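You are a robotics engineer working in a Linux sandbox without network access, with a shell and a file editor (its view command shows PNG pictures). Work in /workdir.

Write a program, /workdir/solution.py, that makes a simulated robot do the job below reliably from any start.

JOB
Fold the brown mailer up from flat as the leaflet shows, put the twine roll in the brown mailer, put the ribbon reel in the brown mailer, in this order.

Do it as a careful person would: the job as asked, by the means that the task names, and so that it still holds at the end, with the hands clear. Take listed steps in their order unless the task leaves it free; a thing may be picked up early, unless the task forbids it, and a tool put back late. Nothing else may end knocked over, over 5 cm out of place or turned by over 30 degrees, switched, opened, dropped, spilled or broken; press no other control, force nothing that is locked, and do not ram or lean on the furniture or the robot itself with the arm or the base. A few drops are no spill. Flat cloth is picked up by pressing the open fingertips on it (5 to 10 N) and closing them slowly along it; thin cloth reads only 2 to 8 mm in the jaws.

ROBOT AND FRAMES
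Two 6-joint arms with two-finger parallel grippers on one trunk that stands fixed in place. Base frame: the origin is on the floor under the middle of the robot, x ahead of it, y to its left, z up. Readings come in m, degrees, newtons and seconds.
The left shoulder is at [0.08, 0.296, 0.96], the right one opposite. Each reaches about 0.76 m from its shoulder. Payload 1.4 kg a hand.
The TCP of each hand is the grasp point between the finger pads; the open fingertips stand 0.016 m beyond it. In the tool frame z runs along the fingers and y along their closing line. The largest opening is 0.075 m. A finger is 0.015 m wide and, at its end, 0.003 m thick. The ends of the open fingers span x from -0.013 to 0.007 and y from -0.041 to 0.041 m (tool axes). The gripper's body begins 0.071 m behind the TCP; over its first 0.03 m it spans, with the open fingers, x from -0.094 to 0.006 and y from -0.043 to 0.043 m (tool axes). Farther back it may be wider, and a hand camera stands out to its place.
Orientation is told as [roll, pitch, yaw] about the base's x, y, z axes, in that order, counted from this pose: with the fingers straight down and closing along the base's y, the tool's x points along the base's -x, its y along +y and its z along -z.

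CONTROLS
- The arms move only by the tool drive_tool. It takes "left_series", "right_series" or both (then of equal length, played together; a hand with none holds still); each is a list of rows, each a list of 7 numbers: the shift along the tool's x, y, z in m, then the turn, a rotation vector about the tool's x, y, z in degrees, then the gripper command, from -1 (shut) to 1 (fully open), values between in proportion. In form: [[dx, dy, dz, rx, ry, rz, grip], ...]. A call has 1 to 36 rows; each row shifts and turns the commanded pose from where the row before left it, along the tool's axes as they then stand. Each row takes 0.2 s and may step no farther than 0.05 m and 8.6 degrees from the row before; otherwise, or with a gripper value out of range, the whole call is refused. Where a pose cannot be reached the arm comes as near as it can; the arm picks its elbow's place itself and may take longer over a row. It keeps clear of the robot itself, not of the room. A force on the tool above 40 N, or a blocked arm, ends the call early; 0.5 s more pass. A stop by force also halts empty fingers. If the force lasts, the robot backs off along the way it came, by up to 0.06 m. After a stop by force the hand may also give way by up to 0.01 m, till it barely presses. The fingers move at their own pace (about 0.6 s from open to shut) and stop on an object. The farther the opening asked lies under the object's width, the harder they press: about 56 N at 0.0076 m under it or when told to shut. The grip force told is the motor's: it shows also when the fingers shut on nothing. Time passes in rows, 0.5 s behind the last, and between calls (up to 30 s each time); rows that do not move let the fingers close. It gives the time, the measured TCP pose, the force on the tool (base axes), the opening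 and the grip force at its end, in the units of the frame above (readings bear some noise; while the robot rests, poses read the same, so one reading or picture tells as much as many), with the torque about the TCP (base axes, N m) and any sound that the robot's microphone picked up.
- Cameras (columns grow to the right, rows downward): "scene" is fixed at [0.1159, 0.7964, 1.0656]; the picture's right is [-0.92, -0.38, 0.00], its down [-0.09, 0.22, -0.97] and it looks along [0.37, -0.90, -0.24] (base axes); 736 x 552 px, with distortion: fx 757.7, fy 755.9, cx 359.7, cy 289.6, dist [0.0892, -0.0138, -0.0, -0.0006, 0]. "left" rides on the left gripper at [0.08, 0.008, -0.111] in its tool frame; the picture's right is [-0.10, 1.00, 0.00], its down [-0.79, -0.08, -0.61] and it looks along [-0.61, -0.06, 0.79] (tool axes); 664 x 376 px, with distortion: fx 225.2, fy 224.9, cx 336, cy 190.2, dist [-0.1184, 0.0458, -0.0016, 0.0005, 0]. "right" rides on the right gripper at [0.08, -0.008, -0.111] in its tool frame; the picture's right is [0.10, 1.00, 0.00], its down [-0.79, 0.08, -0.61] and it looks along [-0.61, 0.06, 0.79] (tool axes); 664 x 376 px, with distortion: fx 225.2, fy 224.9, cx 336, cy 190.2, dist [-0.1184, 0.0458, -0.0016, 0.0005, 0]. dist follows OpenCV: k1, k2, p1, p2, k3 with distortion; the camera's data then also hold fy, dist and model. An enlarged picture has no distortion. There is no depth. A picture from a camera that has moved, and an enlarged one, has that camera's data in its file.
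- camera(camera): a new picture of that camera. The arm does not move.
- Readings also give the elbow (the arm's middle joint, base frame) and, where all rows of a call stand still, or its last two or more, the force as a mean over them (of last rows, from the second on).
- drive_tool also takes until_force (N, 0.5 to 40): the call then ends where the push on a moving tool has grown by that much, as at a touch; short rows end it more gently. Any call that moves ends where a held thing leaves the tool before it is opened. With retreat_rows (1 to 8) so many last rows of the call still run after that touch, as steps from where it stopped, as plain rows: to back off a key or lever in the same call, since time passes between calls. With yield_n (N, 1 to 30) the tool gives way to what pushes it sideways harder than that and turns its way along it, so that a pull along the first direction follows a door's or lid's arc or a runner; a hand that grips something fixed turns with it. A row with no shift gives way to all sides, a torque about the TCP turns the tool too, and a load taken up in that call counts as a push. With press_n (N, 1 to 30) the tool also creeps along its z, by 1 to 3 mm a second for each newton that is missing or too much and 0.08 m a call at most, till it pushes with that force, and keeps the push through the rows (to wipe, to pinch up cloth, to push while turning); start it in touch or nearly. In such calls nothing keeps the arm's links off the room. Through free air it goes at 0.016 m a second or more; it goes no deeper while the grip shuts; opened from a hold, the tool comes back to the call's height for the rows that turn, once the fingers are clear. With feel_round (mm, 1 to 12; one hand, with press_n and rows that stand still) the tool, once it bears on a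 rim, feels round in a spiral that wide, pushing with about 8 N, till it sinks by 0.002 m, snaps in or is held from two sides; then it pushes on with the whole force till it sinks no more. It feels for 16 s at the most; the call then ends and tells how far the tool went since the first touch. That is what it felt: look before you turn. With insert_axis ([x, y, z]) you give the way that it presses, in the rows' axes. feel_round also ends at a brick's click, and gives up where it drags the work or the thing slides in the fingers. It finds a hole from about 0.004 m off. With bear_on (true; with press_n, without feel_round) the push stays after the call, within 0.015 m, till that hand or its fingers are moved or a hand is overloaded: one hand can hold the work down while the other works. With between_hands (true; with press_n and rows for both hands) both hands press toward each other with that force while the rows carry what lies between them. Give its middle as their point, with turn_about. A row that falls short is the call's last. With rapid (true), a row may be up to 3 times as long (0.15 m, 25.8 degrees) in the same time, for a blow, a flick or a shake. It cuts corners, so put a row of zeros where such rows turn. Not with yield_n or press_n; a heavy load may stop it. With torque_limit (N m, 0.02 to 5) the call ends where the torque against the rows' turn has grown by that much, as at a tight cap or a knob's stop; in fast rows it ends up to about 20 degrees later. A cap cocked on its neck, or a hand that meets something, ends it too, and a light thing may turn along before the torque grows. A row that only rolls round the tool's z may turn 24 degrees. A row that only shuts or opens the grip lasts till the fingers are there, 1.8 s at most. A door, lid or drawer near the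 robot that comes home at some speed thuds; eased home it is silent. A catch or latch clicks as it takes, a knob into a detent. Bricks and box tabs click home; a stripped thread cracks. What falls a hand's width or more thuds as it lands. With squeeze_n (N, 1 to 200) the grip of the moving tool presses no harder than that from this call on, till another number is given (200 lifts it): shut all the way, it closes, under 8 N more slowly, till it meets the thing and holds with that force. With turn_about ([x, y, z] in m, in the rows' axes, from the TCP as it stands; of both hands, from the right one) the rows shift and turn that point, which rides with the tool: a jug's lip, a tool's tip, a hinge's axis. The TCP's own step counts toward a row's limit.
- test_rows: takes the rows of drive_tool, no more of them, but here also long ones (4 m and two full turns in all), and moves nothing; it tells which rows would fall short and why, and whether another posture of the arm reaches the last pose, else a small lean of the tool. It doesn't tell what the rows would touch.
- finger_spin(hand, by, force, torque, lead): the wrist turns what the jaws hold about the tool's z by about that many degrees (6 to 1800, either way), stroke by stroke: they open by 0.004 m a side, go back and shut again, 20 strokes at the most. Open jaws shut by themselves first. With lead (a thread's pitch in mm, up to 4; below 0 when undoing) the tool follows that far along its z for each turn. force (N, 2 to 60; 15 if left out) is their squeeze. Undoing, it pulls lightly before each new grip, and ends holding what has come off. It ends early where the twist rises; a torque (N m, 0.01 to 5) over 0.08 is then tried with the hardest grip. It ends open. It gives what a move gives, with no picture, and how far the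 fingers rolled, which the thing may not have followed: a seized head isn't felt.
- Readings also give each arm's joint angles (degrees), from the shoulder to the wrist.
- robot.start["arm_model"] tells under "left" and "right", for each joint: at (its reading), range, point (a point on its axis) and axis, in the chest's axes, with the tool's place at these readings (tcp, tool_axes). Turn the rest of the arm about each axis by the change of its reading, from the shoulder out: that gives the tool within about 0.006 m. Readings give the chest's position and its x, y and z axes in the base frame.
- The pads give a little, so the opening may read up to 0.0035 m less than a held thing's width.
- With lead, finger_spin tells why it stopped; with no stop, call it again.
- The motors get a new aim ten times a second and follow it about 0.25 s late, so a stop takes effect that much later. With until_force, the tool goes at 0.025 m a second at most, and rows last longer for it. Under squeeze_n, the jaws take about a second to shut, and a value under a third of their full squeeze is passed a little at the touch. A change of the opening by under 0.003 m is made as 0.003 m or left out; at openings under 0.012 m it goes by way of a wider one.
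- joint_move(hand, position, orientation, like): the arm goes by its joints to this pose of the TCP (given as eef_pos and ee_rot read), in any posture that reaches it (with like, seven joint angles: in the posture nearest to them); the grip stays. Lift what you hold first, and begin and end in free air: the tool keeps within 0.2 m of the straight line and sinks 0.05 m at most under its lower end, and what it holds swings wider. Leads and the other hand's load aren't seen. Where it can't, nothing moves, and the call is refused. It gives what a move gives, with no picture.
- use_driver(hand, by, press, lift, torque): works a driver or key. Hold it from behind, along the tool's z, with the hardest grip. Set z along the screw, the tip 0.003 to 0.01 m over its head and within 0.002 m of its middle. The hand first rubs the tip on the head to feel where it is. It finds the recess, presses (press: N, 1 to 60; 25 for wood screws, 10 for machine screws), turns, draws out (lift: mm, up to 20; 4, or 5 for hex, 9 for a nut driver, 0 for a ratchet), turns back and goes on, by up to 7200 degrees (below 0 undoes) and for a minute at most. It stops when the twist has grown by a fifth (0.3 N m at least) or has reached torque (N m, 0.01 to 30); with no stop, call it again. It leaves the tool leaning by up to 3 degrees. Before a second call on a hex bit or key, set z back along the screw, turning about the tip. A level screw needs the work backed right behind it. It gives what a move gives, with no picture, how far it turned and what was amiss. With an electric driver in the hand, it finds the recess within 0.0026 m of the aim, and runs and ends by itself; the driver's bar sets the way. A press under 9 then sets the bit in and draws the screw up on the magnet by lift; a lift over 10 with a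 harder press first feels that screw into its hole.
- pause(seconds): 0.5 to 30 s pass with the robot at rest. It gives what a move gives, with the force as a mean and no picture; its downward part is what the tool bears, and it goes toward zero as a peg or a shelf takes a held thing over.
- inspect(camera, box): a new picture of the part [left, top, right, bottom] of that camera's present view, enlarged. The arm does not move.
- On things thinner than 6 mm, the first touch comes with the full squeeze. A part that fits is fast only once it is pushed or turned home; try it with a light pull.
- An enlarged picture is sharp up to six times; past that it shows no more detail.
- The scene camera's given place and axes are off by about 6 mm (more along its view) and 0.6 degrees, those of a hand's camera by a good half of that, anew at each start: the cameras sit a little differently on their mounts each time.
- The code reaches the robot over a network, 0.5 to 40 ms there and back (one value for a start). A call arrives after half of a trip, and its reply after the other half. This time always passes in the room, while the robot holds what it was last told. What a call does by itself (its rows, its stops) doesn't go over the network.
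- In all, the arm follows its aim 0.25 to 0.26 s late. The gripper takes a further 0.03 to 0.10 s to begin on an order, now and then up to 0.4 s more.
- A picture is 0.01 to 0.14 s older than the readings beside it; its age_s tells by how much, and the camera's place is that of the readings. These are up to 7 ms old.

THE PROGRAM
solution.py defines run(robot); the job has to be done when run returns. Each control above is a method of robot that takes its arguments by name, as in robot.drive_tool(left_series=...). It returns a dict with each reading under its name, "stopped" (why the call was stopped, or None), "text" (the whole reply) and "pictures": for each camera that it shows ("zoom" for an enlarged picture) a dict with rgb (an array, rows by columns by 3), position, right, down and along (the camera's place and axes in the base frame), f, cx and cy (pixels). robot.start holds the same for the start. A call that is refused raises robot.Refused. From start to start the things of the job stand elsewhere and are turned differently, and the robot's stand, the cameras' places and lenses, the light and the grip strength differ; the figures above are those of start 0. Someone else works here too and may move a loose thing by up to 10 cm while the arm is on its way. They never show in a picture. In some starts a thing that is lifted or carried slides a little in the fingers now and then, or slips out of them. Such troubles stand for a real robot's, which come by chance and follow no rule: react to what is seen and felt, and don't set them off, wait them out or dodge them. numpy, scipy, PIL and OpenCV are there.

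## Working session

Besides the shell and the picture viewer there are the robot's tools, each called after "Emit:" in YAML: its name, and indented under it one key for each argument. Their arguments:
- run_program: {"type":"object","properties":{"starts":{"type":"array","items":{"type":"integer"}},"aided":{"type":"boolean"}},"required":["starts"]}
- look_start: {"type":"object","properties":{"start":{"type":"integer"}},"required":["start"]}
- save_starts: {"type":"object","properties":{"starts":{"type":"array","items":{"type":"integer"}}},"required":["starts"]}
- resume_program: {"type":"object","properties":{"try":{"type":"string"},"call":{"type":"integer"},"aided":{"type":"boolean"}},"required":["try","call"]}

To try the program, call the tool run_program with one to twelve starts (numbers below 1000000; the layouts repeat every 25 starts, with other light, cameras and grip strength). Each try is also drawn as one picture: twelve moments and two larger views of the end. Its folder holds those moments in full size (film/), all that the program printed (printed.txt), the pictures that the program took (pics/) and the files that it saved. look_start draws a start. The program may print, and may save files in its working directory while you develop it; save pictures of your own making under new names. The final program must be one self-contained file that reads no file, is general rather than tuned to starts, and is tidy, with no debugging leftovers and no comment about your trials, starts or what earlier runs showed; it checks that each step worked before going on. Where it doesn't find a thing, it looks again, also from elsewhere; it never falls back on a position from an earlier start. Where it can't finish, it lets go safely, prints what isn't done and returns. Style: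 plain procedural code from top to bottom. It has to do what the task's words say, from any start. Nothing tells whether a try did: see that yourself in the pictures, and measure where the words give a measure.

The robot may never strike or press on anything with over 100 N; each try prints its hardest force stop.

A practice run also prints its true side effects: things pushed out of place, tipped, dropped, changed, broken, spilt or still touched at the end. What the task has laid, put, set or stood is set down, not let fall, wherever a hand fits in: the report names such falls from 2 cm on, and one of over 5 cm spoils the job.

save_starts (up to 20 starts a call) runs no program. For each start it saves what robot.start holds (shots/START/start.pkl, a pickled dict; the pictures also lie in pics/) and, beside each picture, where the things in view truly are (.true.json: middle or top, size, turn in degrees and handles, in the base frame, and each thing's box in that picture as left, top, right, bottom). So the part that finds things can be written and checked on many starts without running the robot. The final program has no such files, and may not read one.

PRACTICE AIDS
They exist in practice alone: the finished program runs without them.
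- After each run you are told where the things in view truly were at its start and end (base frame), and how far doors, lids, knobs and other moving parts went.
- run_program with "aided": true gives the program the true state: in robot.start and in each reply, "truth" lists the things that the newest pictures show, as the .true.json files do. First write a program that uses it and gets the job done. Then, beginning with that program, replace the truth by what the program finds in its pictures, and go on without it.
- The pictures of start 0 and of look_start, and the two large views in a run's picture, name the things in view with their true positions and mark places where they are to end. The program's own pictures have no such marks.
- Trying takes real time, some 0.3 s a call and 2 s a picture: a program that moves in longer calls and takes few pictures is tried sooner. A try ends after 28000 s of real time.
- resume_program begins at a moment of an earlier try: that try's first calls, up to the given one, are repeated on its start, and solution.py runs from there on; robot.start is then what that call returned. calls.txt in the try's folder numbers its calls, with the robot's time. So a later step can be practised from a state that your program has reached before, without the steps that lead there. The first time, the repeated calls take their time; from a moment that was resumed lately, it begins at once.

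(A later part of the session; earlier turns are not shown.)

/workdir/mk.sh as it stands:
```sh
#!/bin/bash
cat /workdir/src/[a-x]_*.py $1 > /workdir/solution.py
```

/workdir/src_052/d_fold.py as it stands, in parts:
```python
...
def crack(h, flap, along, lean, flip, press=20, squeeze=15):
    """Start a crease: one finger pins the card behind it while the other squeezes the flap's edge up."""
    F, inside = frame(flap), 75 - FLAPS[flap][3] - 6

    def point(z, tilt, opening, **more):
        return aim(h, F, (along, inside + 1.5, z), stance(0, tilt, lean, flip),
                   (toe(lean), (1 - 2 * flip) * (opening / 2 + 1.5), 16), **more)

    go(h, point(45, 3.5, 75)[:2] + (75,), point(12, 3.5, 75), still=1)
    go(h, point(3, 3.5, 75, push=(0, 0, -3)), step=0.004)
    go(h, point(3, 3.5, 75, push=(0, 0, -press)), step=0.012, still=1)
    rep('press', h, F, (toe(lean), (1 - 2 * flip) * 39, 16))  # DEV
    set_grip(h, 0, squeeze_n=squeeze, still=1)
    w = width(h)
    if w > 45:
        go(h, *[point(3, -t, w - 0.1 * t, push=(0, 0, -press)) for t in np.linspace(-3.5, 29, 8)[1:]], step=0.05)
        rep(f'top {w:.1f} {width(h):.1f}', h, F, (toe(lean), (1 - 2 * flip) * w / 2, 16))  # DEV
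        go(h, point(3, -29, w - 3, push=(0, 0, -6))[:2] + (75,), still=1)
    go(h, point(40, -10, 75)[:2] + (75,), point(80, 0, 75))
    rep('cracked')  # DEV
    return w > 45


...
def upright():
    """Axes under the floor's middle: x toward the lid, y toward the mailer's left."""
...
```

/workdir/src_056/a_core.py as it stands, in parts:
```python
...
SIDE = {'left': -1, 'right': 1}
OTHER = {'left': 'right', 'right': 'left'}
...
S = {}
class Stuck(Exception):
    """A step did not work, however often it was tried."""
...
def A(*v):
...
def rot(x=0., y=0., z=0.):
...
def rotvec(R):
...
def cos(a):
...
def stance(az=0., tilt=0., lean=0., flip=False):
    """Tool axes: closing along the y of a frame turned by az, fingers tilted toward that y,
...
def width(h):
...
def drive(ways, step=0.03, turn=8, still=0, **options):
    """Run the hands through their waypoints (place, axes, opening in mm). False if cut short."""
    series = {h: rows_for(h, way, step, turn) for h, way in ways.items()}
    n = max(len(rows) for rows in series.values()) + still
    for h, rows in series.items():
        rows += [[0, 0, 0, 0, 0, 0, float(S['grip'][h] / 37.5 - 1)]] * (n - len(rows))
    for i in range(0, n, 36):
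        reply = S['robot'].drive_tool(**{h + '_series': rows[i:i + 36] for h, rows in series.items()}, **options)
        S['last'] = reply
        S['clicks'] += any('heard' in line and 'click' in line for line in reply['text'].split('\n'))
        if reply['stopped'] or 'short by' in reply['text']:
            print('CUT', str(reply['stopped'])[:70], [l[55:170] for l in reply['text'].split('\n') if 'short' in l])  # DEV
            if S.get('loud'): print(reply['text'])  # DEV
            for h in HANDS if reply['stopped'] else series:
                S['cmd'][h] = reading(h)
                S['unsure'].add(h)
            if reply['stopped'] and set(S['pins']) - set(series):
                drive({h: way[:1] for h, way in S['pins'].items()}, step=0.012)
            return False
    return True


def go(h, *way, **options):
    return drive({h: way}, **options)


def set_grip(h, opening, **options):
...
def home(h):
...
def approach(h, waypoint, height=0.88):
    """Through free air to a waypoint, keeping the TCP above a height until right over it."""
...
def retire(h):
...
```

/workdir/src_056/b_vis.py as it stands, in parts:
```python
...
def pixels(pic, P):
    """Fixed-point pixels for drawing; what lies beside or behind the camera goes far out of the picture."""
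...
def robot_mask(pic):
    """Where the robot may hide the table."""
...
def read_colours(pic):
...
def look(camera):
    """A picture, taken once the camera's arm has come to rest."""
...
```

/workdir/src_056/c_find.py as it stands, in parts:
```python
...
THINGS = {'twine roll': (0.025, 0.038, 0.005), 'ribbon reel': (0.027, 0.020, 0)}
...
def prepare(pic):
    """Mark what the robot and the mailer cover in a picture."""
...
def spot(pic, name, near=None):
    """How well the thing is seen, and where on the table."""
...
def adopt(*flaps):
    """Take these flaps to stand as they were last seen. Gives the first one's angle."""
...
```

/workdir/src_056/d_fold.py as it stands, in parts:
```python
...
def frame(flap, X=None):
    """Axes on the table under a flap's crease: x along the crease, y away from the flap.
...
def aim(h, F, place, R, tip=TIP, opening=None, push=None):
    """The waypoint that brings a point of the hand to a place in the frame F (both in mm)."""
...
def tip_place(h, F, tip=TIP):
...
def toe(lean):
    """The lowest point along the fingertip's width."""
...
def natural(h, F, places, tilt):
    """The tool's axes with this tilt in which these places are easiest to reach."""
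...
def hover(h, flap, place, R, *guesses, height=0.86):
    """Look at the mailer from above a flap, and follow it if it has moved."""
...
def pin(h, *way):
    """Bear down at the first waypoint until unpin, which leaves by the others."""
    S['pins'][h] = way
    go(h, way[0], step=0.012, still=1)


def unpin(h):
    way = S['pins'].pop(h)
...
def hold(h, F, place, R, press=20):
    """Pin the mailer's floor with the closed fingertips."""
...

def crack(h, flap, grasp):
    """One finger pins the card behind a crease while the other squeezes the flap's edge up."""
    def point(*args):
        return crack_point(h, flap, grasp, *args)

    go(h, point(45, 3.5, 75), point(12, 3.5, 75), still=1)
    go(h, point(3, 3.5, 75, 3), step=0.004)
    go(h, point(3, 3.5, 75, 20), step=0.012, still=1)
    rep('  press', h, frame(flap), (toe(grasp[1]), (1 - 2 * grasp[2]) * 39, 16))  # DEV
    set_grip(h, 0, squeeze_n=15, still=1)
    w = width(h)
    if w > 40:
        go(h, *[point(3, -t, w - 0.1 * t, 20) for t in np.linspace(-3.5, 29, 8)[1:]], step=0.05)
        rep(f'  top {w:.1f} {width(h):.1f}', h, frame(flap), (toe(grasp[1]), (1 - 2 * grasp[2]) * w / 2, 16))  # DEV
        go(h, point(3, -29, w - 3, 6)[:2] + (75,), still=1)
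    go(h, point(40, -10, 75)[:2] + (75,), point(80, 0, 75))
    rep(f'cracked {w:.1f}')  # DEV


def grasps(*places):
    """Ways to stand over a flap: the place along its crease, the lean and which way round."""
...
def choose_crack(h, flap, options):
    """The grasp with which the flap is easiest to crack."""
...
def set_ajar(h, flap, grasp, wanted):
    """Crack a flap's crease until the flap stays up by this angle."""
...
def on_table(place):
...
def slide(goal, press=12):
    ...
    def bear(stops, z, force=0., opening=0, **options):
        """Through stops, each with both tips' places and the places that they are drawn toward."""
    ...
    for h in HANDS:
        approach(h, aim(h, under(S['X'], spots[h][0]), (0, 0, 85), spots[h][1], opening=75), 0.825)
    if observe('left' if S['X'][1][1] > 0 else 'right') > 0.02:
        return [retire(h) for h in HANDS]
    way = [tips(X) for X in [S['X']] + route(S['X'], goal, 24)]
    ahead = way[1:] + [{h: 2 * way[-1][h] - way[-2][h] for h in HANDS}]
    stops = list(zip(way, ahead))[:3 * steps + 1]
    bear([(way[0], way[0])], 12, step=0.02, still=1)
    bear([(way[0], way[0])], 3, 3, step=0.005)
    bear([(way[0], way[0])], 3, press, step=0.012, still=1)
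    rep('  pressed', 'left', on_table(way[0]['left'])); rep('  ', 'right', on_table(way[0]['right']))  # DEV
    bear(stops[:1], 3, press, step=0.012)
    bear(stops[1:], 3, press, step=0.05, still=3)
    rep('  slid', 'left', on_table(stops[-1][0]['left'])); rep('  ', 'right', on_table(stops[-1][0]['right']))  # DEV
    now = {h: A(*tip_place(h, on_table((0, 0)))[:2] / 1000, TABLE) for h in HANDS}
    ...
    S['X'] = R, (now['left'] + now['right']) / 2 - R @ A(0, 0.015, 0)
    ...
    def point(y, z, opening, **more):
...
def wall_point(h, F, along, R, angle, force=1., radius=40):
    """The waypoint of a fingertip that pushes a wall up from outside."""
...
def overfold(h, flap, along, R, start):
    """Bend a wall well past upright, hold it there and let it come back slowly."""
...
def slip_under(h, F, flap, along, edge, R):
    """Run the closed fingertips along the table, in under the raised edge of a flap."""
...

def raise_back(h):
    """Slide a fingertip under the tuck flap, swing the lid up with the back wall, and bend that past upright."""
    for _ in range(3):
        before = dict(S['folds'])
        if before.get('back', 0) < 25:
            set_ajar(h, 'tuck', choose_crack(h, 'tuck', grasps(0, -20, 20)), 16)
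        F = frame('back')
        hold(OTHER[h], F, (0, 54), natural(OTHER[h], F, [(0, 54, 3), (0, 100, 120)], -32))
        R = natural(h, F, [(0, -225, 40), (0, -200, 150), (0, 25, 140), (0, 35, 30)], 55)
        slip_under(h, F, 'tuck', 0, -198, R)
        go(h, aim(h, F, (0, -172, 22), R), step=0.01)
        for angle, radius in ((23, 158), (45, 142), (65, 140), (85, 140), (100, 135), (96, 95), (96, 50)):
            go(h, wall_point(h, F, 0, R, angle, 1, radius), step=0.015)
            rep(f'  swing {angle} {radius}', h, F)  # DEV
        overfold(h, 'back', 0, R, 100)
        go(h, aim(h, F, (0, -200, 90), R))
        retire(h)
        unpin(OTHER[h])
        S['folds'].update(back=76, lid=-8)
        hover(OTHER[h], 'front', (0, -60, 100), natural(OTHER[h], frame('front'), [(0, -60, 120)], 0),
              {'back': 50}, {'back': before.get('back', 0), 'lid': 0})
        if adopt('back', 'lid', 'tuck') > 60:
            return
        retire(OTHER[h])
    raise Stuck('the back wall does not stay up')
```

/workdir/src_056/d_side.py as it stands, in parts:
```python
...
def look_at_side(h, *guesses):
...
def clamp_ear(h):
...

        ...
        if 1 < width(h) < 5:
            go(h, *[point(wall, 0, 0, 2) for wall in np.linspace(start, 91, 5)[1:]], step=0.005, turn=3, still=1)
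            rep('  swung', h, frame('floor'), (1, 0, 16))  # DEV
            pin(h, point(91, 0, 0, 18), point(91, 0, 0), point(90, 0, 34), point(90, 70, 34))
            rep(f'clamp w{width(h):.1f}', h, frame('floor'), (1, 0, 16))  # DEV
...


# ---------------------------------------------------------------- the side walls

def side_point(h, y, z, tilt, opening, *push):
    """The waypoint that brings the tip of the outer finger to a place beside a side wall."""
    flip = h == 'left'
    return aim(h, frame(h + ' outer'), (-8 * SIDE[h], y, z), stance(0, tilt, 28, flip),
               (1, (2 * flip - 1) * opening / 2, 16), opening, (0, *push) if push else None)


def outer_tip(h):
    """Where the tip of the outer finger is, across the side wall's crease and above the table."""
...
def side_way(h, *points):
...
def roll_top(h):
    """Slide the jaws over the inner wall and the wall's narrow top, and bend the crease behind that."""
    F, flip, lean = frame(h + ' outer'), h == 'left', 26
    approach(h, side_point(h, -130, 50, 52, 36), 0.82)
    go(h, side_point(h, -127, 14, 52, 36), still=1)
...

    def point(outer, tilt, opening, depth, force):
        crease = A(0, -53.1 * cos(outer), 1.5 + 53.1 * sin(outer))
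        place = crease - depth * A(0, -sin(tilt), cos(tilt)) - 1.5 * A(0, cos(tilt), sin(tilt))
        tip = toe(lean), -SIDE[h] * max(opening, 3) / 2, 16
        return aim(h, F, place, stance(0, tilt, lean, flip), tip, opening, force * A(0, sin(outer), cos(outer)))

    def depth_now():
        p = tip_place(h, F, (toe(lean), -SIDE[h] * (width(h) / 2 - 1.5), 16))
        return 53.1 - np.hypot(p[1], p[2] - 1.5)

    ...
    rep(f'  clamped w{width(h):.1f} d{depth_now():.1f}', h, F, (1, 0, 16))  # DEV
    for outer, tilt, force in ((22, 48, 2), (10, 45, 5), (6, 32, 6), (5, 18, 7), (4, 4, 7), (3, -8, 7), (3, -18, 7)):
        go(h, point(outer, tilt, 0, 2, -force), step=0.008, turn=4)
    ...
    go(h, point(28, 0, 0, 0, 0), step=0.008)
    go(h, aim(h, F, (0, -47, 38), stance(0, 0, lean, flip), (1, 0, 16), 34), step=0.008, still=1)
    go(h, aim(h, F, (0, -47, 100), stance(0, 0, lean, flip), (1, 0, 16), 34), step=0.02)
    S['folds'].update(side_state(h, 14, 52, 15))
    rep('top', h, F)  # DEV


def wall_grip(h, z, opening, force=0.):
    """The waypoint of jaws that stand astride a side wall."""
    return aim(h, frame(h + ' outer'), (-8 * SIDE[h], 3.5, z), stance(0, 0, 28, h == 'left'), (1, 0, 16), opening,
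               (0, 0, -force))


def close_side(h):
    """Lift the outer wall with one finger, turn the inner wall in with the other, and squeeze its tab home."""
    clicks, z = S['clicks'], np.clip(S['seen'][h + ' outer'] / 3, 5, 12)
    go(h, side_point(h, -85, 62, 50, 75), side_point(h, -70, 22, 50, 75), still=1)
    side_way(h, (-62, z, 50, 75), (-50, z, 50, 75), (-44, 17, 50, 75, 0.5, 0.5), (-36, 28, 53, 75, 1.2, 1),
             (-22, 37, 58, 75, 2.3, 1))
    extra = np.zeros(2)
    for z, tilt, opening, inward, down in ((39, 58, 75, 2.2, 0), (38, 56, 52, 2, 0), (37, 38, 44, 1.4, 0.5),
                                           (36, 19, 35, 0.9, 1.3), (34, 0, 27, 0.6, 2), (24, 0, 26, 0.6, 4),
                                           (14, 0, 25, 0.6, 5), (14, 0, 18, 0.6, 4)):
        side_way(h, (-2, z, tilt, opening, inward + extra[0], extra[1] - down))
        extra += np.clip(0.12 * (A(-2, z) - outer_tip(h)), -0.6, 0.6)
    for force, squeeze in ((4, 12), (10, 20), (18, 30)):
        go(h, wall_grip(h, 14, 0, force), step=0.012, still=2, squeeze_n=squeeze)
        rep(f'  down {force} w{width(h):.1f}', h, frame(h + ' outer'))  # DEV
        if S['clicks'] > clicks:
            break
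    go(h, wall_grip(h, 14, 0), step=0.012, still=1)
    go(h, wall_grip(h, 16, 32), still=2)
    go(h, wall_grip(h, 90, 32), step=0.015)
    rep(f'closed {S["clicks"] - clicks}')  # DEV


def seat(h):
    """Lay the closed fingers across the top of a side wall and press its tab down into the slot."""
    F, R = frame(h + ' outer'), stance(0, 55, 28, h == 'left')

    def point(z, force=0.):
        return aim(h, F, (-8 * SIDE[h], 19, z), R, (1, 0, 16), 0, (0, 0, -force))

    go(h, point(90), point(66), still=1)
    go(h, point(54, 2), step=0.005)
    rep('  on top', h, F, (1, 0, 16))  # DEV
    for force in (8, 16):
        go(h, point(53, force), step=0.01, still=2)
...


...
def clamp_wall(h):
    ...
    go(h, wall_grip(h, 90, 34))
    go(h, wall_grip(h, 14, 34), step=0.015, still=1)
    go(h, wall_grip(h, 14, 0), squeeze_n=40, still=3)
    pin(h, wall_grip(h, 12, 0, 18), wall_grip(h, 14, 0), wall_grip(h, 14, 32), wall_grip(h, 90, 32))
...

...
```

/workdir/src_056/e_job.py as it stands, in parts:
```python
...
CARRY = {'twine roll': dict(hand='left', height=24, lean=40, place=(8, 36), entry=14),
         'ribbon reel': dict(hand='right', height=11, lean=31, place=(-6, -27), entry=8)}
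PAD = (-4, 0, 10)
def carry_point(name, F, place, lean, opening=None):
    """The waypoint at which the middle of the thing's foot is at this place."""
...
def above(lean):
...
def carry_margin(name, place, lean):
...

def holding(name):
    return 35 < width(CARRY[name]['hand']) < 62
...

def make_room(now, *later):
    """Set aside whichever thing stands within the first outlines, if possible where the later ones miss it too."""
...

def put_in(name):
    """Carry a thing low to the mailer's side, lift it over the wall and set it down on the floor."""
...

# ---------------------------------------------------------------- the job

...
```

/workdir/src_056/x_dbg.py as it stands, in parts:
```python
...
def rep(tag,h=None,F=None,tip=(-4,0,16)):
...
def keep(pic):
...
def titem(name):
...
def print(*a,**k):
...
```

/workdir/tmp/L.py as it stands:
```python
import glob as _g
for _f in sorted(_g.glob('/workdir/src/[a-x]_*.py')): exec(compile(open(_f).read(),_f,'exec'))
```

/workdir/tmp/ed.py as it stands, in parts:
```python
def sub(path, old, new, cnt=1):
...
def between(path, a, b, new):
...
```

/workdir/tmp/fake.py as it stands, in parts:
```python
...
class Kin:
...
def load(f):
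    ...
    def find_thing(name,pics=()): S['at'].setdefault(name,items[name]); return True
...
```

```bash
cd /workdir && cat > tmp/e57.py <<'E'
exec(open('tmp/ed.py').read())
a,d,s,e='src/a_core.py','src/d_fold.py','src/d_side.py','src/e_job.py'
sub(a,"""                drive({h: way[:1] for h, way in S['pins'].items()}, step=0.012)
""","""                bear_down({h: way[0] for h, way in S['pins'].items()})
""")
sub(a,"""def go(h, *way, **options):
""","""def bear_down(goals, **options):
    \"\"\"Go to waypoints far beyond what the hands touch. In one call the robot would take itself for blocked.\"\"\"
    halfway = {}
    for h, (p, R, opening) in goals.items():
        p0, R0 = S['cmd'][h]
        halfway[h] = [((p0 + p) / 2, R0 @ rot(*rotvec(R0.T @ R) / 2), opening)]
    return (drive(halfway, step=0.012, **options)
            and drive({h: [goal] for h, goal in goals.items()}, step=0.012, still=1))


def go(h, *way, **options):
""")
sub(a,"""        return False
    S['cmd'][h] = np.array(p), R
""","""        return False
    if S['last']['stopped']: print('JUMP CUT', S['last']['stopped'])  # DEV
    S['cmd'][h] = np.array(p), R
""")
sub(d,"""    go(h, way[0], step=0.012, still=1)


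def unpin""","""    bear_down({h: way[0]})


def unpin""")
sub(d,"def crack(h, flap, grasp):","def crack(h, flap, grasp, press, squeeze):")
sub(d,"    go(h, point(3, 3.5, 75, 20), step=0.012, still=1)\n","    bear_down({h: point(3, 3.5, 75, press)})\n")
sub(d,"set_grip(h, 0, squeeze_n=15, still=1)\n    w = width(h)","set_grip(h, 0, squeeze_n=squeeze, still=1)\n    w = width(h)")
sub(d,"point(3, -t, w - 0.1 * t, 20)","point(3, -t, w - 0.1 * t, press)")
sub(d,"            crack(h, flap, grasp)\n","            crack(h, flap, grasp, *((20, 15) if attempt < 2 else (24, 18)))\n")
sub(d,"""    bear([(way[0], way[0])], 3, 3, step=0.005)
    bear([(way[0], way[0])], 3, press, step=0.012, still=1)
""","""    bear([(way[0], way[0])], 3, 3, step=0.005)
    for force in (0.6 * press, press):
        bear([(way[0], way[0])], 3, force, step=0.012, still=1)
""")
between(d,"def raise_back(h):","    raise Stuck('the back wall does not stay up')",'''def raise_back(h):
    """Slide a fingertip under the tuck flap, swing the lid up with the back wall, and bend that past upright.
    The tip draws outward as it lifts: pushed toward the crease, the lid would bend instead of the wall."""
    for _ in range(3):
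        before = dict(S['folds'])
        if before.get('back', 0) < 25:
            set_ajar(h, 'tuck', choose_crack(h, 'tuck', grasps(0, -20, 20)), 14)
        F = frame('back')
        hold(OTHER[h], F, (0, 54), natural(OTHER[h], F, [(0, 54, 3), (0, 100, 120)], -32))
        R = natural(h, F, [(0, -225, 40), (0, -200, 150), (0, 25, 170), (0, 35, 30)], 55)
        slip_under(h, F, 'tuck', 0, -198, R)
        go(h, aim(h, F, (0, -172, 20), R), aim(h, F, (0, -157, 30), R), step=0.01)
        rep('  low', h, F)  # DEV
        for angle, radius in ((22, 163), (36, 168), (52, 171), (68, 171), (84, 169), (98, 166), (92, 135), (88, 95),
                              (90, 50)):
            go(h, wall_point(h, F, 0, R, angle, 1, radius), step=0.015)
            rep(f'  swing {angle} {radius}', h, F)  # DEV
        overfold(h, 'back', 0, R, 100)
        go(h, aim(h, F, (0, -200, 90), R))
        retire(h)
        unpin(OTHER[h])
        S['folds'].update(back=76, lid=-8)
        hover(OTHER[h], 'front', (0, -60, 100), natural(OTHER[h], frame('front'), [(0, -60, 120)], 0),
              {'back': 50}, {'back': before.get('back', 0), 'lid': 0}, {'back': 3, 'lid': 85})
        if adopt('back', 'lid', 'tuck') > 60:
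            return
        retire(OTHER[h])
        if S['folds']['lid'] > 40:
            break
''')

sub(s,"np.linspace(start, 91, 5)","np.linspace(start, 89, 5)")
sub(s,"pin(h, point(91, 0, 0, 18), point(91, 0, 0), point(90, 0, 34), point(90, 70, 34))","pin(h, point(89, 0, 0, 18), point(89, 0, 0), point(89, 0, 34), point(89, 70, 34))")
sub(s,"""# ---------------------------------------------------------------- the side walls

""","""# ---------------------------------------------------------------- the side walls

LEAN = 33


""")
sub(s,"""(-8 * SIDE[h], y, z), stance(0, tilt, 28, flip),""","""(-7 * SIDE[h], y, z), stance(0, tilt, LEAN, flip),""")
sub(s,"    F, flip, lean = frame(h + ' outer'), h == 'left', 26\n","    F, flip, along = frame(h + ' outer'), h == 'left', -10 * SIDE[h]\n")
sub(s,"crease = A(0, -53.1 * cos(outer)","crease = A(along, -53.1 * cos(outer)")
sub(s,"tip = toe(lean), -SIDE[h] * max(opening, 3) / 2, 16","tip = 1, -SIDE[h] * max(opening, 3) / 2, 16")
sub(s,"return aim(h, F, place, stance(0, tilt, lean, flip), tip,","return aim(h, F, place, stance(0, tilt, LEAN, flip), tip,")
sub(s,"(toe(lean), -SIDE[h] * (width(h) / 2 - 1.5), 16)","(1, -SIDE[h] * (width(h) / 2 - 1.5), 16)")
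sub(s,"(3, -18, 7)","(3, -16, 7)")
sub(s,"""    go(h, aim(h, F, (0, -47, 38), stance(0, 0, lean, flip), (1, 0, 16), 34), step=0.008, still=1)
    go(h, aim(h, F, (0, -47, 100), stance(0, 0, lean, flip), (1, 0, 16), 34), step=0.02)
""","""    go(h, aim(h, F, (along, -47, 38), stance(0, 0, LEAN, flip), (1, 0, 16), 34), step=0.008, still=1)
    go(h, aim(h, F, (2 * along, -47, 100), stance(0, 0, LEAN, flip), (1, 0, 16), 34), step=0.02)
""")
between(s,"def wall_grip(h, z, opening, force=0.):","def seat(h):",'''def wall_grip(h, z, opening, force=0.):
    """The waypoint of jaws that stand astride a side wall. Higher up they stand farther from the lid."""
    along = -SIDE[h] * (7 + 0.4 * max(z - 25, 0))
    return aim(h, frame(h + ' outer'), (along, 3.5, z), stance(0, 0, LEAN, h == 'left'), (1, 0, 16), opening,
               (0, 0, -force))


def stroke_down(h):
    """Shut the jaws on a doubled wall and let them slide down it, which draws its tab into the slot."""
    clicks = S['clicks']
    go(h, wall_grip(h, 24, 0, 3), step=0.005, still=4, squeeze_n=12)
    for squeeze in (12, 25, 45):
        if squeeze > 12 and width(h) > 11.5:
            set_grip(h, 0, still=3, squeeze_n=squeeze)
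        rep(f'  shut {squeeze} w{width(h):.1f}', h, frame(h + ' outer'), (1, 0, 16))  # DEV
    for force in (9, 15, 20):
        if S['clicks'] == clicks:
            go(h, wall_grip(h, 12, 0, force), step=0.01, still=2, squeeze_n=7)
            rep(f'  down {force} w{width(h):.1f}', h, frame(h + ' outer'), (1, 0, 16))  # DEV
    go(h, wall_grip(h, 12, 0), step=0.012, still=1)
    return S['clicks'] > clicks


def close_side(h):
    """Lift the outer wall with one finger, turn the inner wall in with the other, and draw its tab home."""
    clicks, z = S['clicks'], np.clip(S['seen'][h + ' outer'] / 3, 5, 12)
    go(h, side_point(h, -85, 62, 50, 75), side_point(h, -70, 22, 50, 75), still=1)
    side_way(h, (-62, z, 50, 75), (-50, z, 50, 75), (-44, 17, 50, 75, 0.5, 0.5), (-36, 28, 53, 75, 1.2, 1),
             (-22, 37, 58, 75, 2.3, 1))
    extra = np.zeros(2)
    for z, tilt, opening, inward, down in ((39, 58, 75, 2.2, 0), (38, 56, 52, 2, 0), (37, 38, 44, 1.4, 0.5),
                                           (36, 19, 35, 0.9, 1.3), (34, 0, 27, 0.6, 2), (25, 0, 26, 0.6, 3.5)):
        side_way(h, (-2, z, tilt, opening, inward + extra[0], extra[1] - down))
        extra += np.clip(0.12 * (A(-2, z) - outer_tip(h)), -0.6, 0.6)
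    for attempt in range(3):
        if attempt:
            go(h, wall_grip(h, 12, 20), still=2)
            go(h, wall_grip(h, 27, 20), step=0.005, still=1)
            rep('  again', h, frame(h + ' outer'), (1, 0, 16))  # DEV
        if stroke_down(h) or S['clicks'] > clicks:
            break
    go(h, wall_grip(h, 16, 32), still=2)
    go(h, wall_grip(h, 25, 32), wall_grip(h, 90, 32), step=0.015)
    rep(f'closed {S["clicks"] - clicks}')  # DEV


''')
sub(s,"""    go(h, wall_grip(h, 14, 34), step=0.015, still=1)
""","""    go(h, wall_grip(h, 25, 34), wall_grip(h, 14, 34), step=0.015, still=1)
""")

between(e,"def holding(name):","def make_room(",'''def best_lean(name, *places):
    return max((0, 15, 30, 42), key=lambda a: min(12, *[carry_margin(name, p, a) for p in places]) - abs(a - 15) / 10)


def holding(name):
    return 35 < width(CARRY[name]['hand']) < 62


def sight(name, lean):
    """Look at a thing from above, or search for it. Tells how far it stands from where it was thought to be."""
    h, before = CARRY[name]['hand'], S['at'][name]
    approach(h, carry_point(name, on_table(before), above(lean), lean, 75), 0.83)
    score, S['at'][name] = spot(prepare(look(h)), name, before)
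    print('sight', name, round(score, 2), S['at'][name] * 1000, titem(name))  # DEV
    if score > 0.7:
        return np.linalg.norm(S['at'][name] - before)
    retire(h)
    if not find_thing(name):
        raise Stuck(f'the {name} is not found')
    return np.inf


def pick(name, lean):
    """One try at taking a thing into the fingers, with a last look just before they go round it."""
    h = CARRY[name]['hand']
    if sight(name, lean) > 0.02:
        return False
    F = on_table(S['at'][name])
    go(h, carry_point(name, F, (-8, 0, 45), lean))
    score, place = spot(prepare(look(h)), name, S['at'][name])
    print('  low', round(score, 2), place * 1000, titem(name))  # DEV
    if score > 0.7 and np.linalg.norm(place - S['at'][name]) > 0.008:
        S['at'][name] = place
        return False
    if go(h, carry_point(name, F, (0, 0, 0), lean), step=0.012, still=1):
        set_grip(h, 0, squeeze_n=15, still=4)
        rep(f'gripped {name} w{width(h):.1f} {titem(name)}', h, F, PAD)  # DEV
        if holding(name):
            return True
    release(name, lean)
    return False


def release(name, lean):
    """Open the fingers and lift them off, noting the place between them as the thing's."""
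    h = CARRY[name]['hand']
    x, y, z = tip_place(h, on_table((0, 0)), PAD)
    S['at'][name] = A(x, y) / 1000
    set_grip(h, 75, still=3)
    go(h, carry_point(name, on_table(S['at'][name]), (-8, 0, max(z, 55)), lean), step=0.015)


def set_aside(name, place):
    h = CARRY[name]['hand']
    for _ in range(8):
        lean = best_lean(name, S['at'][name], place)
        if not pick(name, lean):
            continue
        F = on_table(place)
        if go(h, carry_point(name, on_table(S['at'][name]), (0, 0, 17), lean), carry_point(name, F, (0, 0, 17), lean),
              step=0.02):
            go(h, carry_point(name, F, (0, 0, -2), lean), step=0.006, still=1)
        release(name, lean)
        sight(name, lean)
        if np.linalg.norm(S['at'][name] - place) < 0.015:
            return retire(h)
    raise Stuck(f'the {name} could not be set aside')


''')
between(e,"def put_in(name):","# ---------------------------------------------------------------- the job",'''def seen_inside(pic, name):
    """Whether the twine's green band, or the reel's white flange, shows through the top of the mailer."""
    R, t = S['X']
    rim = A(*[(u, v, 54) for u in np.linspace(-76, 76, 7) for v in (-43, 0, 43)]) / 1000 @ R.T + t
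    opening = cv2.fillConvexPoly(np.zeros(pic['rgb'].shape[:2], np.uint8), cv2.convexHull(pixels(pic, rim)), 1, shift=3)
    opening = (opening > 0) & (pic['robot'] < 0.5)
    if name == 'twine roll':
        colour = pic['red'] < -0.1
    else:
        colour = (np.abs(pic['red']) < 0.09) & (pic['yellow'] < 0.2) & (pic['light'] > 1.3 * np.median(pic['light'][opening]))
    colour = cv2.morphologyEx((colour & opening).astype(np.uint8), cv2.MORPH_OPEN, np.ones((3, 3)))
    print('inside', name, colour.sum(), opening.sum()); keep(pic)  # DEV
    return colour.sum() > 0.005 * opening.sum() > 0


def is_inside(name):
    """Look into the mailer from the front, and from its sides if need be."""
    h = CARRY[name]['hand']
    for y in (0, 50, -50):
        approach(h, aim(h, frame('floor'), (-30, y, 110), stance(0, 0, 25), opening=75), 0.86)
        if seen_inside(look(h), name):
            return True
    return False


def put_in(name):
    """Carry a thing low to the mailer's side, lift it over the wall and set it down on the floor."""
    h, lean, (x, y), entry = (CARRY[name][key] for key in ('hand', 'lean', 'place', 'entry'))
    beside = -190 * SIDE[h]
    for _ in range(8):
        look_at_side(h)
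        F = frame('floor')
        if carry_margin(name, S['at'][name], lean) < 3:
            set_aside(name, (F[1] + F[0] @ A(10, 1.2 * beside, 0) / 1000)[:2])
        if not (pick(name, lean) or carry_margin(name, S['at'][name], lean) > 3 and pick(name, lean)):
            continue
        carried = go(h, carry_point(name, on_table(S['at'][name]), (0, 0, 17), lean),
                     carry_point(name, F, (x - entry, beside, 17), lean), step=0.025)
        carried = carried and go(h, carry_point(name, F, (x - entry, beside, 72), lean),
                                 carry_point(name, F, (x - entry, y, 72), lean), step=0.02, still=1)
        rep(f'over box w{width(h):.1f} {titem(name)}', h, F, PAD)  # DEV
        if carried and holding(name):
            if go(h, carry_point(name, F, (x - entry / 2, y, 30), lean), carry_point(name, F, (x, y, 10), lean), step=0.01):
                go(h, carry_point(name, F, (x, y, 1), lean), step=0.004, still=1)
            rep(f'set down w{width(h):.1f} {titem(name)}', h, F, PAD)  # DEV
            set_grip(h, 2000 * THINGS[name][0] + 8, still=3)
            go(h, carry_point(name, F, (x - entry, y, 45), lean), carry_point(name, F, (x - entry - 10, y, 85), lean),
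               step=0.012)
            rep(f'put {titem(name)}')  # DEV
        else:
            release(name, lean)
        if abs(tip_place(h, F)[1]) < 130 and is_inside(name):
            return retire(h)
    raise Stuck(f'the {name} does not stay in the fingers')


''')
E
python3 tmp/e57.py && ./mk.sh && cat tmp/fake.py | head -70
```

```text
import os,sys; os.environ['OFFLINE']='1'
exec(open('tmp/L.py').read())
import glob,json,time,io,contextlib
class Refused(Exception): pass
class Kin:
    Refused=Refused
    def __init__(s,start):
        s.start=start; s.r={k:v for k,v in start.items() if k!='pictures'}; s.r.update(text='',stopped=None); s.cmd={}; s.t=0; s.bad=[]; s.calls=0
    def upd(s,h,p,R):
        s.cmd[h]=p,R; q,m=inverse(h,p,R)
        if m<0: s.bad.append((h,round(m),np.round(q).tolist(),np.round(p,2).tolist(),[f.function for f in __import__('inspect').stack()[2:9] if f.function not in ('f','drive','go','drive_tool','<lambda>')][:3]))
        s.r[h+'_eef_pos']=p; s.r[h+'_ee_rot']=Rotation.from_matrix(R@DOWN).as_euler('xyz',degrees=True); s.r[h+'_joint angles']=np.insert(q,2,0)
    def out(s): s.r['time_s']=s.t; s.calls+=1; return dict(s.r)
    def drive_tool(s,**kw):
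        for h in HANDS:
            rows=kw.get(h+'_series')
            if not rows: continue
            assert len(rows)<=36
            p,R=s.cmd.get(h) or reading(h)
            for r in rows:
                assert np.linalg.norm(r[:3])<=.05 and np.linalg.norm(r[3:6])<=8.6 and -1<=r[6]<=1,r
                p=p+R@r[:3]; R=R@rot(*r[3:6])
            s.upd(h,p,R); w=(r[6]+1)*37.5; fn=stack_names()
            if w<1: w=60 if 'crack' in fn else 9 if 'close_side' in fn else 50 if {'put_in','set_aside'}&set(fn) else 2.7
            s.r[h+'_width']=w/1000; s.t+=.2*len(rows)+.5
        return s.out()
    def joint_move(s,hand,position,orientation):
        s.upd(hand,A(*position),Rotation.from_euler('xyz',orientation,degrees=True).as_matrix()@DOWN); s.t+=2; return s.out()
    def pause(s,seconds): s.t+=seconds; return s.out()
def load(f):
    pic,X,folds,D=pickle.load(open(f,'rb')); S.update(D); read_colours(pic); pic['robot']=robot_mask(pic); return prepare(pic)
real_command=command
def command(h,p,R,push=None,at=None):
    out=real_command(h,p,R,push,at); fn=[]; f=sys._getframe()
    while f: fn.append(f.f_code.co_name); f=f.f_back
    if 'bear' in fn:
        q,m=inverse(h,*out)
        if m<0: S['robot'].r.bad.append((h,round(m),np.round(q).tolist(),np.round(out[0],2).tolist(),['pushed']))
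        return p,R
    return out
def stack_names():
    fn=[]; f=sys._getframe(1)
    while f: fn.append(f.f_code.co_name); f=f.f_back
    return fn
real_survey=survey; real_prepare=prepare
def one(n,verbose=False):
    global calibrate,overview_,find_thing,survey,observe,look,prepare,spot,keep,mark,rep,tX,titem
    st,T=shot(n); m=T['brown mailer']; items={k:A(*T[k]['centre'][:2]) for k in THINGS if k in T}
    prepare=real_prepare
    if os.path.exists(f'runs/053_start{n}/items.pkl'):
        S['at']=items; real_survey([load(f'runs/053_start{n}/v{k:03d}.pkl') for k in (2,3,4,5)]); edges,leaf=S['edges'],S['leaflet']
    else:
        c=(items['twine roll'][1]+items['ribbon reel'][1])/2; b=max(.66,max(p[:,0].max() for p in footprint(flat_pose(*m['centre'][:2],m['yaw']),{}))+.02,items['twine roll'][0]+.06,items['ribbon reel'][0]+.06)
        edges=(b-.42,b,c-.375,c+.375); leaf=(GRID[...,0]>b)&(abs(GRID[...,1]-c)<.22)
    def calibrate(): S['X']=flat_pose(*m['centre'][:2],m['yaw']); return True
    def find_thing(name,pics=()): S['at'].setdefault(name,items[name]); return True
    def survey(pics): S['edges'],S['leaflet']=edges,leaf
    def observe(h,*g): K.t+=1; S['seen']=dict(S['folds']); return 0
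    look=lambda h:None; prepare=lambda p:p; spot=lambda pic,name,near:(1,near); keep=lambda p:None; rep=lambda *a:None; tX=lambda:None; titem=lambda n:''
    marks=[]; mark=lambda name:marks.append((name,round(K.t)))
    if os.environ.get('UPTO'):
        def mark(name):
            if name==os.environ['UPTO']: raise Stuck('upto')
    K=Kin(st); buf=io.StringIO(); t0=time.process_time()
    with contextlib.redirect_stdout(buf): run(K)
    L=buf.getvalue().split('\n')
    print(f'#{n}',m['centre'][:2],m['yaw'],np.round(edges,2),'t',round(K.t),'calls',K.calls,'cpu',round(time.process_time()-t0),L[-2][:70] if 'Stopped' in L[-2] else '')
    for l in L:
        if l.startswith(('aside','grasp','slide','ajar front','ajar tuck')) and verbose: print('    ',l)
    if verbose: print(marks)
```

```bash
cd /workdir && sed -i 's/    global calibrate,overview_,find_thing/    global seen_inside,calibrate,overview_,find_thing/; s/^    look=lambda h:None; prepare/    seen_inside=lambda p,n:True; look=lambda h:None; prepare/' tmp/fake.py && cat > tmp/t72.py <<'E'
exec(open('tmp/L.py').read())
keep=lambda p:None
for n in (38,39,40,41):
    pic,X,f,st=pickle.load(open(f'runs/056_start10/v{n:03d}.pkl','rb')); S.update(st); read_colours(pic); pic['robot']=robot_mask(pic)
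    print(n,[seen_inside(pic,k) for k in THINGS])
E
python3 tmp/t72.py; nproc; (python3 tmp/fake.py "[0,4,10]" > tmp/f1.txt 2>&1 &  python3 tmp/fake.py "[18,21,2]" > tmp/f2.txt 2>&1; wait); cat tmp/f1.txt tmp/f2.txt | cut -c1-200
```

```text
inside twine roll 0 10705
inside ribbon reel 0 10705
38 [np.False_, np.False_]
inside twine roll 0 10735
inside ribbon reel 0 10735
39 [np.False_, np.False_]
inside twine roll 454 12831
inside ribbon reel 0 12831
40 [np.True_, np.False_]
inside twine roll 66 11474
inside ribbon reel 907 11474
41 [np.True_, np.True_]
2
#0 [0.504, 0.139] 169.0 [ 0.3   0.74 -0.3   0.48] t 860 calls 484 cpu 10 
#4 [0.484, 0.028] -81.0 [ 0.34  0.65 -0.34  0.42] t 857 calls 484 cpu 9 
#10 [0.405, 0.015] -76.0 [ 0.26  0.68 -0.31  0.44] t 855 calls 484 cpu 8 
#18 [0.485, 0.187] 157.0 [ 0.28  0.68 -0.26  0.5 ] t 841 calls 473 cpu 9 
#21 [0.521, -0.139] 114.0 [ 0.27  0.72 -0.41  0.34] t 861 calls 484 cpu 8 
   BAD left -1 [41.0, 34.0, 141.0, -10.0, 97.0, 42.0] [0.27, 0.11, 0.7] ['pushed']
#2 [0.472, -0.096] -18.0 [ 0.27  0.69 -0.46  0.29] t 854 calls 484 cpu 9 
```

```bash
cd /workdir && sed -i "s/(-30, y, 110), stance(0, 0, 25), opening=75), 0.86)/(-40, y, 140), stance(0, 0, 30), opening=75))/" src/e_job.py && ./mk.sh
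```

```text
(no output)
```

Emit:
run_program:
  starts: [0,19,21,2,4,18,3,7,8,9,11,12]
  aided: true

```text
start 0: the program ran to its end; ended at 1119 s after 689 calls; force stops 0; side effects: none; picture: runs/057_start0/film.png
truly, at the start (base frame, m): brown mailer middle [0.504, 0.139, 0.741], turned 169.0 degrees; twine roll middle [0.394, 0.313, 0.759], turned -74.0 degrees; brown mailer inside top [0.503, 0.135, 0.743], turned 169.0 degrees; ribbon reel middle [0.471, -0.162, 0.75], turned -115.0 degrees; brown mailer right inner wall middle [0.333, 0.172, 0.741], turned to -0.0 degrees (shut 90.0, open 0.0); brown mailer right wall top middle [0.362, 0.166, 0.741], turned to -0.0 degrees (shut 90.0, open 0.0); brown mailer right front ear middle [0.413, 0.235, 0.741], turned to -0.0 degrees (shut 90.0, open 0.0); brown mailer right outer wall middle [0.391, 0.161, 0.741], turned to -0.0 degrees (shut 90.0, open 0.0); brown mailer right back ear middle [0.385, 0.084, 0.741], turned to 0.0 degrees (shut 90.0, open 0.0); brown mailer front wall middle [0.519, 0.216, 0.741], turned to 0.0 degrees (shut 90.0, open 0.0); brown mailer right lid wing middle [0.381, 0.005, 0.741], turned to 0.0 degrees (shut 90.0, open 0.0); brown mailer back wall middle [0.49, 0.063, 0.741], turned to -0.0 degrees (shut 90.0, open 0.0); brown mailer lid middle [0.475, -0.012, 0.741], turned to -0.0 degrees (shut 90.0, open 0.0); brown mailer left front ear middle [0.624, 0.195, 0.741], turned to -0.0 degrees (shut 90.0, open 0.0); brown mailer left outer wall middle [0.617, 0.118, 0.741], turned to -0.0 degrees (shut 90.0, open 0.0); brown mailer left back ear middle [0.595, 0.044, 0.741], turned to 0.0 degrees (shut 90.0, open 0.0)
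truly, at the end (base frame, m): brown mailer middle [0.472, -0.014, 0.741], turned -98.0 degrees; twine roll middle [0.483, 0.019, 0.762], turned -79.0 degrees; brown mailer inside top [0.476, -0.015, 0.743], turned -98.0 degrees; ribbon reel middle [0.458, -0.037, 0.753], turned -123.0 degrees; brown mailer right lid wing middle [0.513, -0.116, 0.845], turned to -1.1 degrees (shut 90.0, open 0.0); brown mailer right wall top middle [0.461, -0.099, 0.795], turned to 82.4 degrees (shut 90.0, open 0.0); brown mailer right outer wall middle [0.46, -0.102, 0.768], turned to 89.5 degrees (shut 90.0, open 0.0); brown mailer right inner wall middle [0.461, -0.095, 0.77], turned to 96.8 degrees (shut 90.0, open 0.0); brown mailer left wall top middle [0.483, 0.07, 0.794], turned to 94.6 degrees (shut 90.0, open 0.0); brown mailer left lid wing middle [0.538, 0.074, 0.845], turned to 0.4 degrees (shut 90.0, open 0.0); brown mailer left outer wall middle [0.484, 0.074, 0.768], turned to 89.5 degrees (shut 90.0, open 0.0); brown mailer left inner wall middle [0.483, 0.067, 0.768], turned to 84.6 degrees (shut 90.0, open 0.0); brown mailer tuck flap middle [0.521, -0.021, 0.916], turned to 16.1 degrees (shut 90.0, open 0.0); brown mailer lid middle [0.525, -0.021, 0.844], turned to -0.9 degrees (shut 90.0, open 0.0); brown mailer front wall middle [0.421, -0.007, 0.768], turned to 89.4 degrees (shut 90.0, open 0.0); wooden tray middle [0.515, 0.595, 0.754], turned -90.0 degrees
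truly, parts that move: brown mailer right inner wall turns from 90 (shut) to 0 (open) degrees: -0 at the start, -0.4 to 110.2 on the way, 96.8 at the end; brown mailer right wall top turns from 90 (shut) to 0 (open) degrees: -0 at the start, -0.2 to 89.8 on the way, 82.4 at the end; brown mailer right front ear turns from 90 (shut) to 0 (open) degrees: -0 at the start, -4.4 to 160.1 on the way, 89.4 at the end; brown mailer right outer wall turns from 90 (shut) to 0 (open) degrees: -0 at the start, -0.3 to 90.5 on the way, 89.5 at the end; brown mailer right back ear turns from 90 (shut) to 0 (open) degrees: 0 at the start, 0 to 140.7 on the way, 89.4 at the end; brown mailer front wall turns from 90 (shut) to 0 (open) degrees: 0 at the start, 0 to 136.8 on the way, 89.4 at the end; brown mailer right lid wing turns from 90 (shut) to 0 (open) degrees: 0 at the start, -1.1 to 0.5 on the way, -1.1 at the end; brown mailer back wall turns from 90 (shut) to 0 (open) degrees: -0 at the start, -0.1 to 127.3 on the way, 89.4 at the end
The mailer is folded, with the twine roll and the ribbon reel in it.

start 19: the program ran to its end; ended at 1088 s after 698 calls; force stops 0; side effects: none; picture: runs/057_start19/film.png
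truly, at the start (base frame, m): brown mailer middle [0.387, 0.114, 0.741], turned 49.0 degrees; twine roll middle [0.401, 0.378, 0.759], turned 59.0 degrees; brown mailer inside top [0.384, 0.116, 0.743], turned 49.0 degrees; ribbon reel middle [0.398, -0.122, 0.75], turned -21.0 degrees; brown mailer tuck flap middle [0.216, 0.263, 0.741], turned to -0.0 degrees (shut 90.0, open 0.0); brown mailer right lid wing middle [0.333, 0.288, 0.741], turned to 0.0 degrees (shut 90.0, open 0.0); wooden tray middle [0.465, 0.595, 0.754], turned -90.0 degrees; brown mailer lid middle [0.271, 0.215, 0.741], turned to -0.0 degrees (shut 90.0, open 0.0); brown mailer right back ear middle [0.4, 0.245, 0.741], turned to 0.0 degrees (shut 90.0, open 0.0); brown mailer back wall middle [0.328, 0.165, 0.741], turned to -0.0 degrees (shut 90.0, open 0.0); brown mailer left inner wall middle [0.273, -0.017, 0.741], turned to -0.0 degrees (shut 90.0, open 0.0); brown mailer left lid wing middle [0.207, 0.143, 0.741], turned to 0.0 degrees (shut 90.0, open 0.0); brown mailer left front ear middle [0.374, -0.017, 0.741], turned to -0.0 degrees (shut 90.0, open 0.0)
truly, at the end (base frame, m): brown mailer middle [0.442, 0.017, 0.741], turned -101.0 degrees; twine roll middle [0.457, 0.048, 0.762], turned 46.0 degrees; brown mailer inside top [0.446, 0.016, 0.743], turned -101.0 degrees; ribbon reel middle [0.597, -0.185, 0.75], turned -22.0 degrees; brown mailer right lid wing middle [0.474, -0.088, 0.845], turned to 0.0 degrees (shut 90.0, open 0.0); brown mailer left wall top middle [0.459, 0.1, 0.794], turned to 94.8 degrees (shut 90.0, open 0.0); brown mailer left lid wing middle [0.512, 0.101, 0.845], turned to 0.1 degrees (shut 90.0, open 0.0); brown mailer left outer wall middle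 [0.459, 0.104, 0.768], turned to 89.5 degrees (shut 90.0, open 0.0); brown mailer right wall top middle [0.425, -0.067, 0.794], turned to 93.1 degrees (shut 90.0, open 0.0); brown mailer left inner wall middle [0.458, 0.097, 0.768], turned to 84.4 degrees (shut 90.0, open 0.0); brown mailer right outer wall middle [0.424, -0.07, 0.768], turned to 89.5 degrees (shut 90.0, open 0.0); brown mailer right inner wall middle [0.425, -0.063, 0.768], turned to 86.1 degrees (shut 90.0, open 0.0); brown mailer tuck flap middle [0.488, 0.008, 0.916], turned to 15.7 degrees (shut 90.0, open 0.0); brown mailer front wall middle [0.391, 0.027, 0.768], turned to 89.5 degrees (shut 90.0, open 0.0); wooden tray middle [0.465, 0.595, 0.754], turned -90.0 degrees; brown mailer lid middle [0.493, 0.007, 0.844], turned to -0.2 degrees (shut 90.0, open 0.0)
truly, parts that move: brown mailer tuck flap turns from 90 (shut) to 0 (open) degrees: -0 at the start, -0 to 22.7 on the way, 15.7 at the end; brown mailer right lid wing turns from 90 (shut) to 0 (open) degrees: 0 at the start, 0 to 0.3 on the way, 0 at the end; brown mailer lid turns from 90 (shut) to 0 (open) degrees: -0 at the start, -10.2 to 11.5 on the way, -0.2 at the end; brown mailer right back ear turns from 90 (shut) to 0 (open) degrees: 0 at the start, 0 to 143.3 on the way, 89.4 at the end; brown mailer back wall turns from 90 (shut) to 0 (open) degrees: -0 at the start, -0.1 to 128.2 on the way, 89.5 at the end; brown mailer left inner wall turns from 90 (shut) to 0 (open) degrees: -0 at the start, -0 to 110.3 on the way, 84.4 at the end; brown mailer left lid wing turns from 90 (shut) to 0 (open) degrees: 0 at the start, 0 to 0.2 on the way, 0.1 at the end; brown mailer left front ear turns from 90 (shut) to 0 (open) degrees: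 -0 at the start, -2.5 to 158 on the way, 89.4 at the end
Stopped, because the twine roll is not found. Not done: put the twine roll in the mailer, put the ribbon reel in the mailer.

start 21: the program ran to its end; ended at 991 s after 616 calls; force stops 0; side effects: none; picture: runs/057_start21/film.png
truly, at the start (base frame, m): brown mailer middle [0.521, -0.139, 0.741], turned 114.0 degrees; twine roll middle [0.442, 0.263, 0.759], turned -50.0 degrees; brown mailer inside top [0.517, -0.141, 0.743], turned 114.0 degrees; ribbon reel middle [0.344, -0.349, 0.75], turned 116.0 degrees; brown mailer right inner wall middle [0.451, 0.02, 0.741], turned to -0.0 degrees (shut 90.0, open 0.0); brown mailer right wall top middle [0.463, -0.007, 0.741], turned to -0.0 degrees (shut 90.0, open 0.0); brown mailer right back ear middle [0.408, -0.072, 0.741], turned to 0.0 degrees (shut 90.0, open 0.0); brown mailer tuck flap middle [0.313, -0.231, 0.741], turned to -0.0 degrees (shut 90.0, open 0.0); brown mailer right outer wall middle [0.475, -0.034, 0.741], turned to -0.0 degrees (shut 90.0, open 0.0); brown mailer right lid wing middle [0.34, -0.114, 0.741], turned to 0.0 degrees (shut 90.0, open 0.0); brown mailer lid middle [0.379, -0.202, 0.741], turned to -0.0 degrees (shut 90.0, open 0.0); brown mailer left lid wing middle [0.417, -0.29, 0.741], turned to 0.0 degrees (shut 90.0, open 0.0); brown mailer back wall middle [0.449, -0.171, 0.741], turned to -0.0 degrees (shut 90.0, open 0.0); brown mailer right front ear middle [0.548, -0.01, 0.741], turned to -0.0 degrees (shut 90.0, open 0.0); brown mailer left back ear middle [0.494, -0.268, 0.741], turned to 0.0 degrees (shut 90.0, open 0.0); brown mailer left outer wall middle [0.567, -0.245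, 0.741], turned to -0.0 degrees (shut 90.0, open 0.0)
truly, at the end (base frame, m): brown mailer middle [0.423, -0.008, 0.741], turned -88.0 degrees; twine roll middle [0.58, 0.266, 0.759], turned -50.0 degrees; brown mailer inside top [0.427, -0.008, 0.743], turned -88.0 degrees; ribbon reel middle [0.587, -0.317, 0.75], turned 117.0 degrees; brown mailer right wall top middle [0.427, -0.129, 0.787], turned to 49.7 degrees (shut 90.0, open 0.0); brown mailer left inner wall middle [0.418, 0.164, 0.75], turned to 15.5 degrees (shut 90.0, open 0.0); brown mailer right inner wall middle [0.426, -0.103, 0.795], turned to 66.1 degrees (shut 90.0, open 0.0); wooden tray middle [0.465, 0.495, 0.754], turned -90.0 degrees; brown mailer left wall top middle [0.419, 0.136, 0.742], turned to 0.7 degrees (shut 90.0, open 0.0); brown mailer right front ear middle [0.393, -0.095, 0.77], turned to 87.3 degrees (shut 90.0, open 0.0); brown mailer right lid wing middle [0.506, -0.102, 0.841], turned to 0.3 degrees (shut 90.0, open 0.0); brown mailer right outer wall middle [0.427, -0.113, 0.763], turned to 51.9 degrees (shut 90.0, open 0.0); brown mailer left lid wing middle [0.5, 0.09, 0.841], turned to 0.1 degrees (shut 90.0, open 0.0); brown mailer left front ear middle [0.387, 0.074, 0.77], turned to 95.0 degrees (shut 90.0, open 0.0); brown mailer left outer wall middle [0.42, 0.107, 0.742], turned to 0.9 degrees (shut 90.0, open 0.0); brown mailer right back ear middle [0.463, -0.092, 0.772], turned to 89.8 degrees (shut 90.0, open 0.0)
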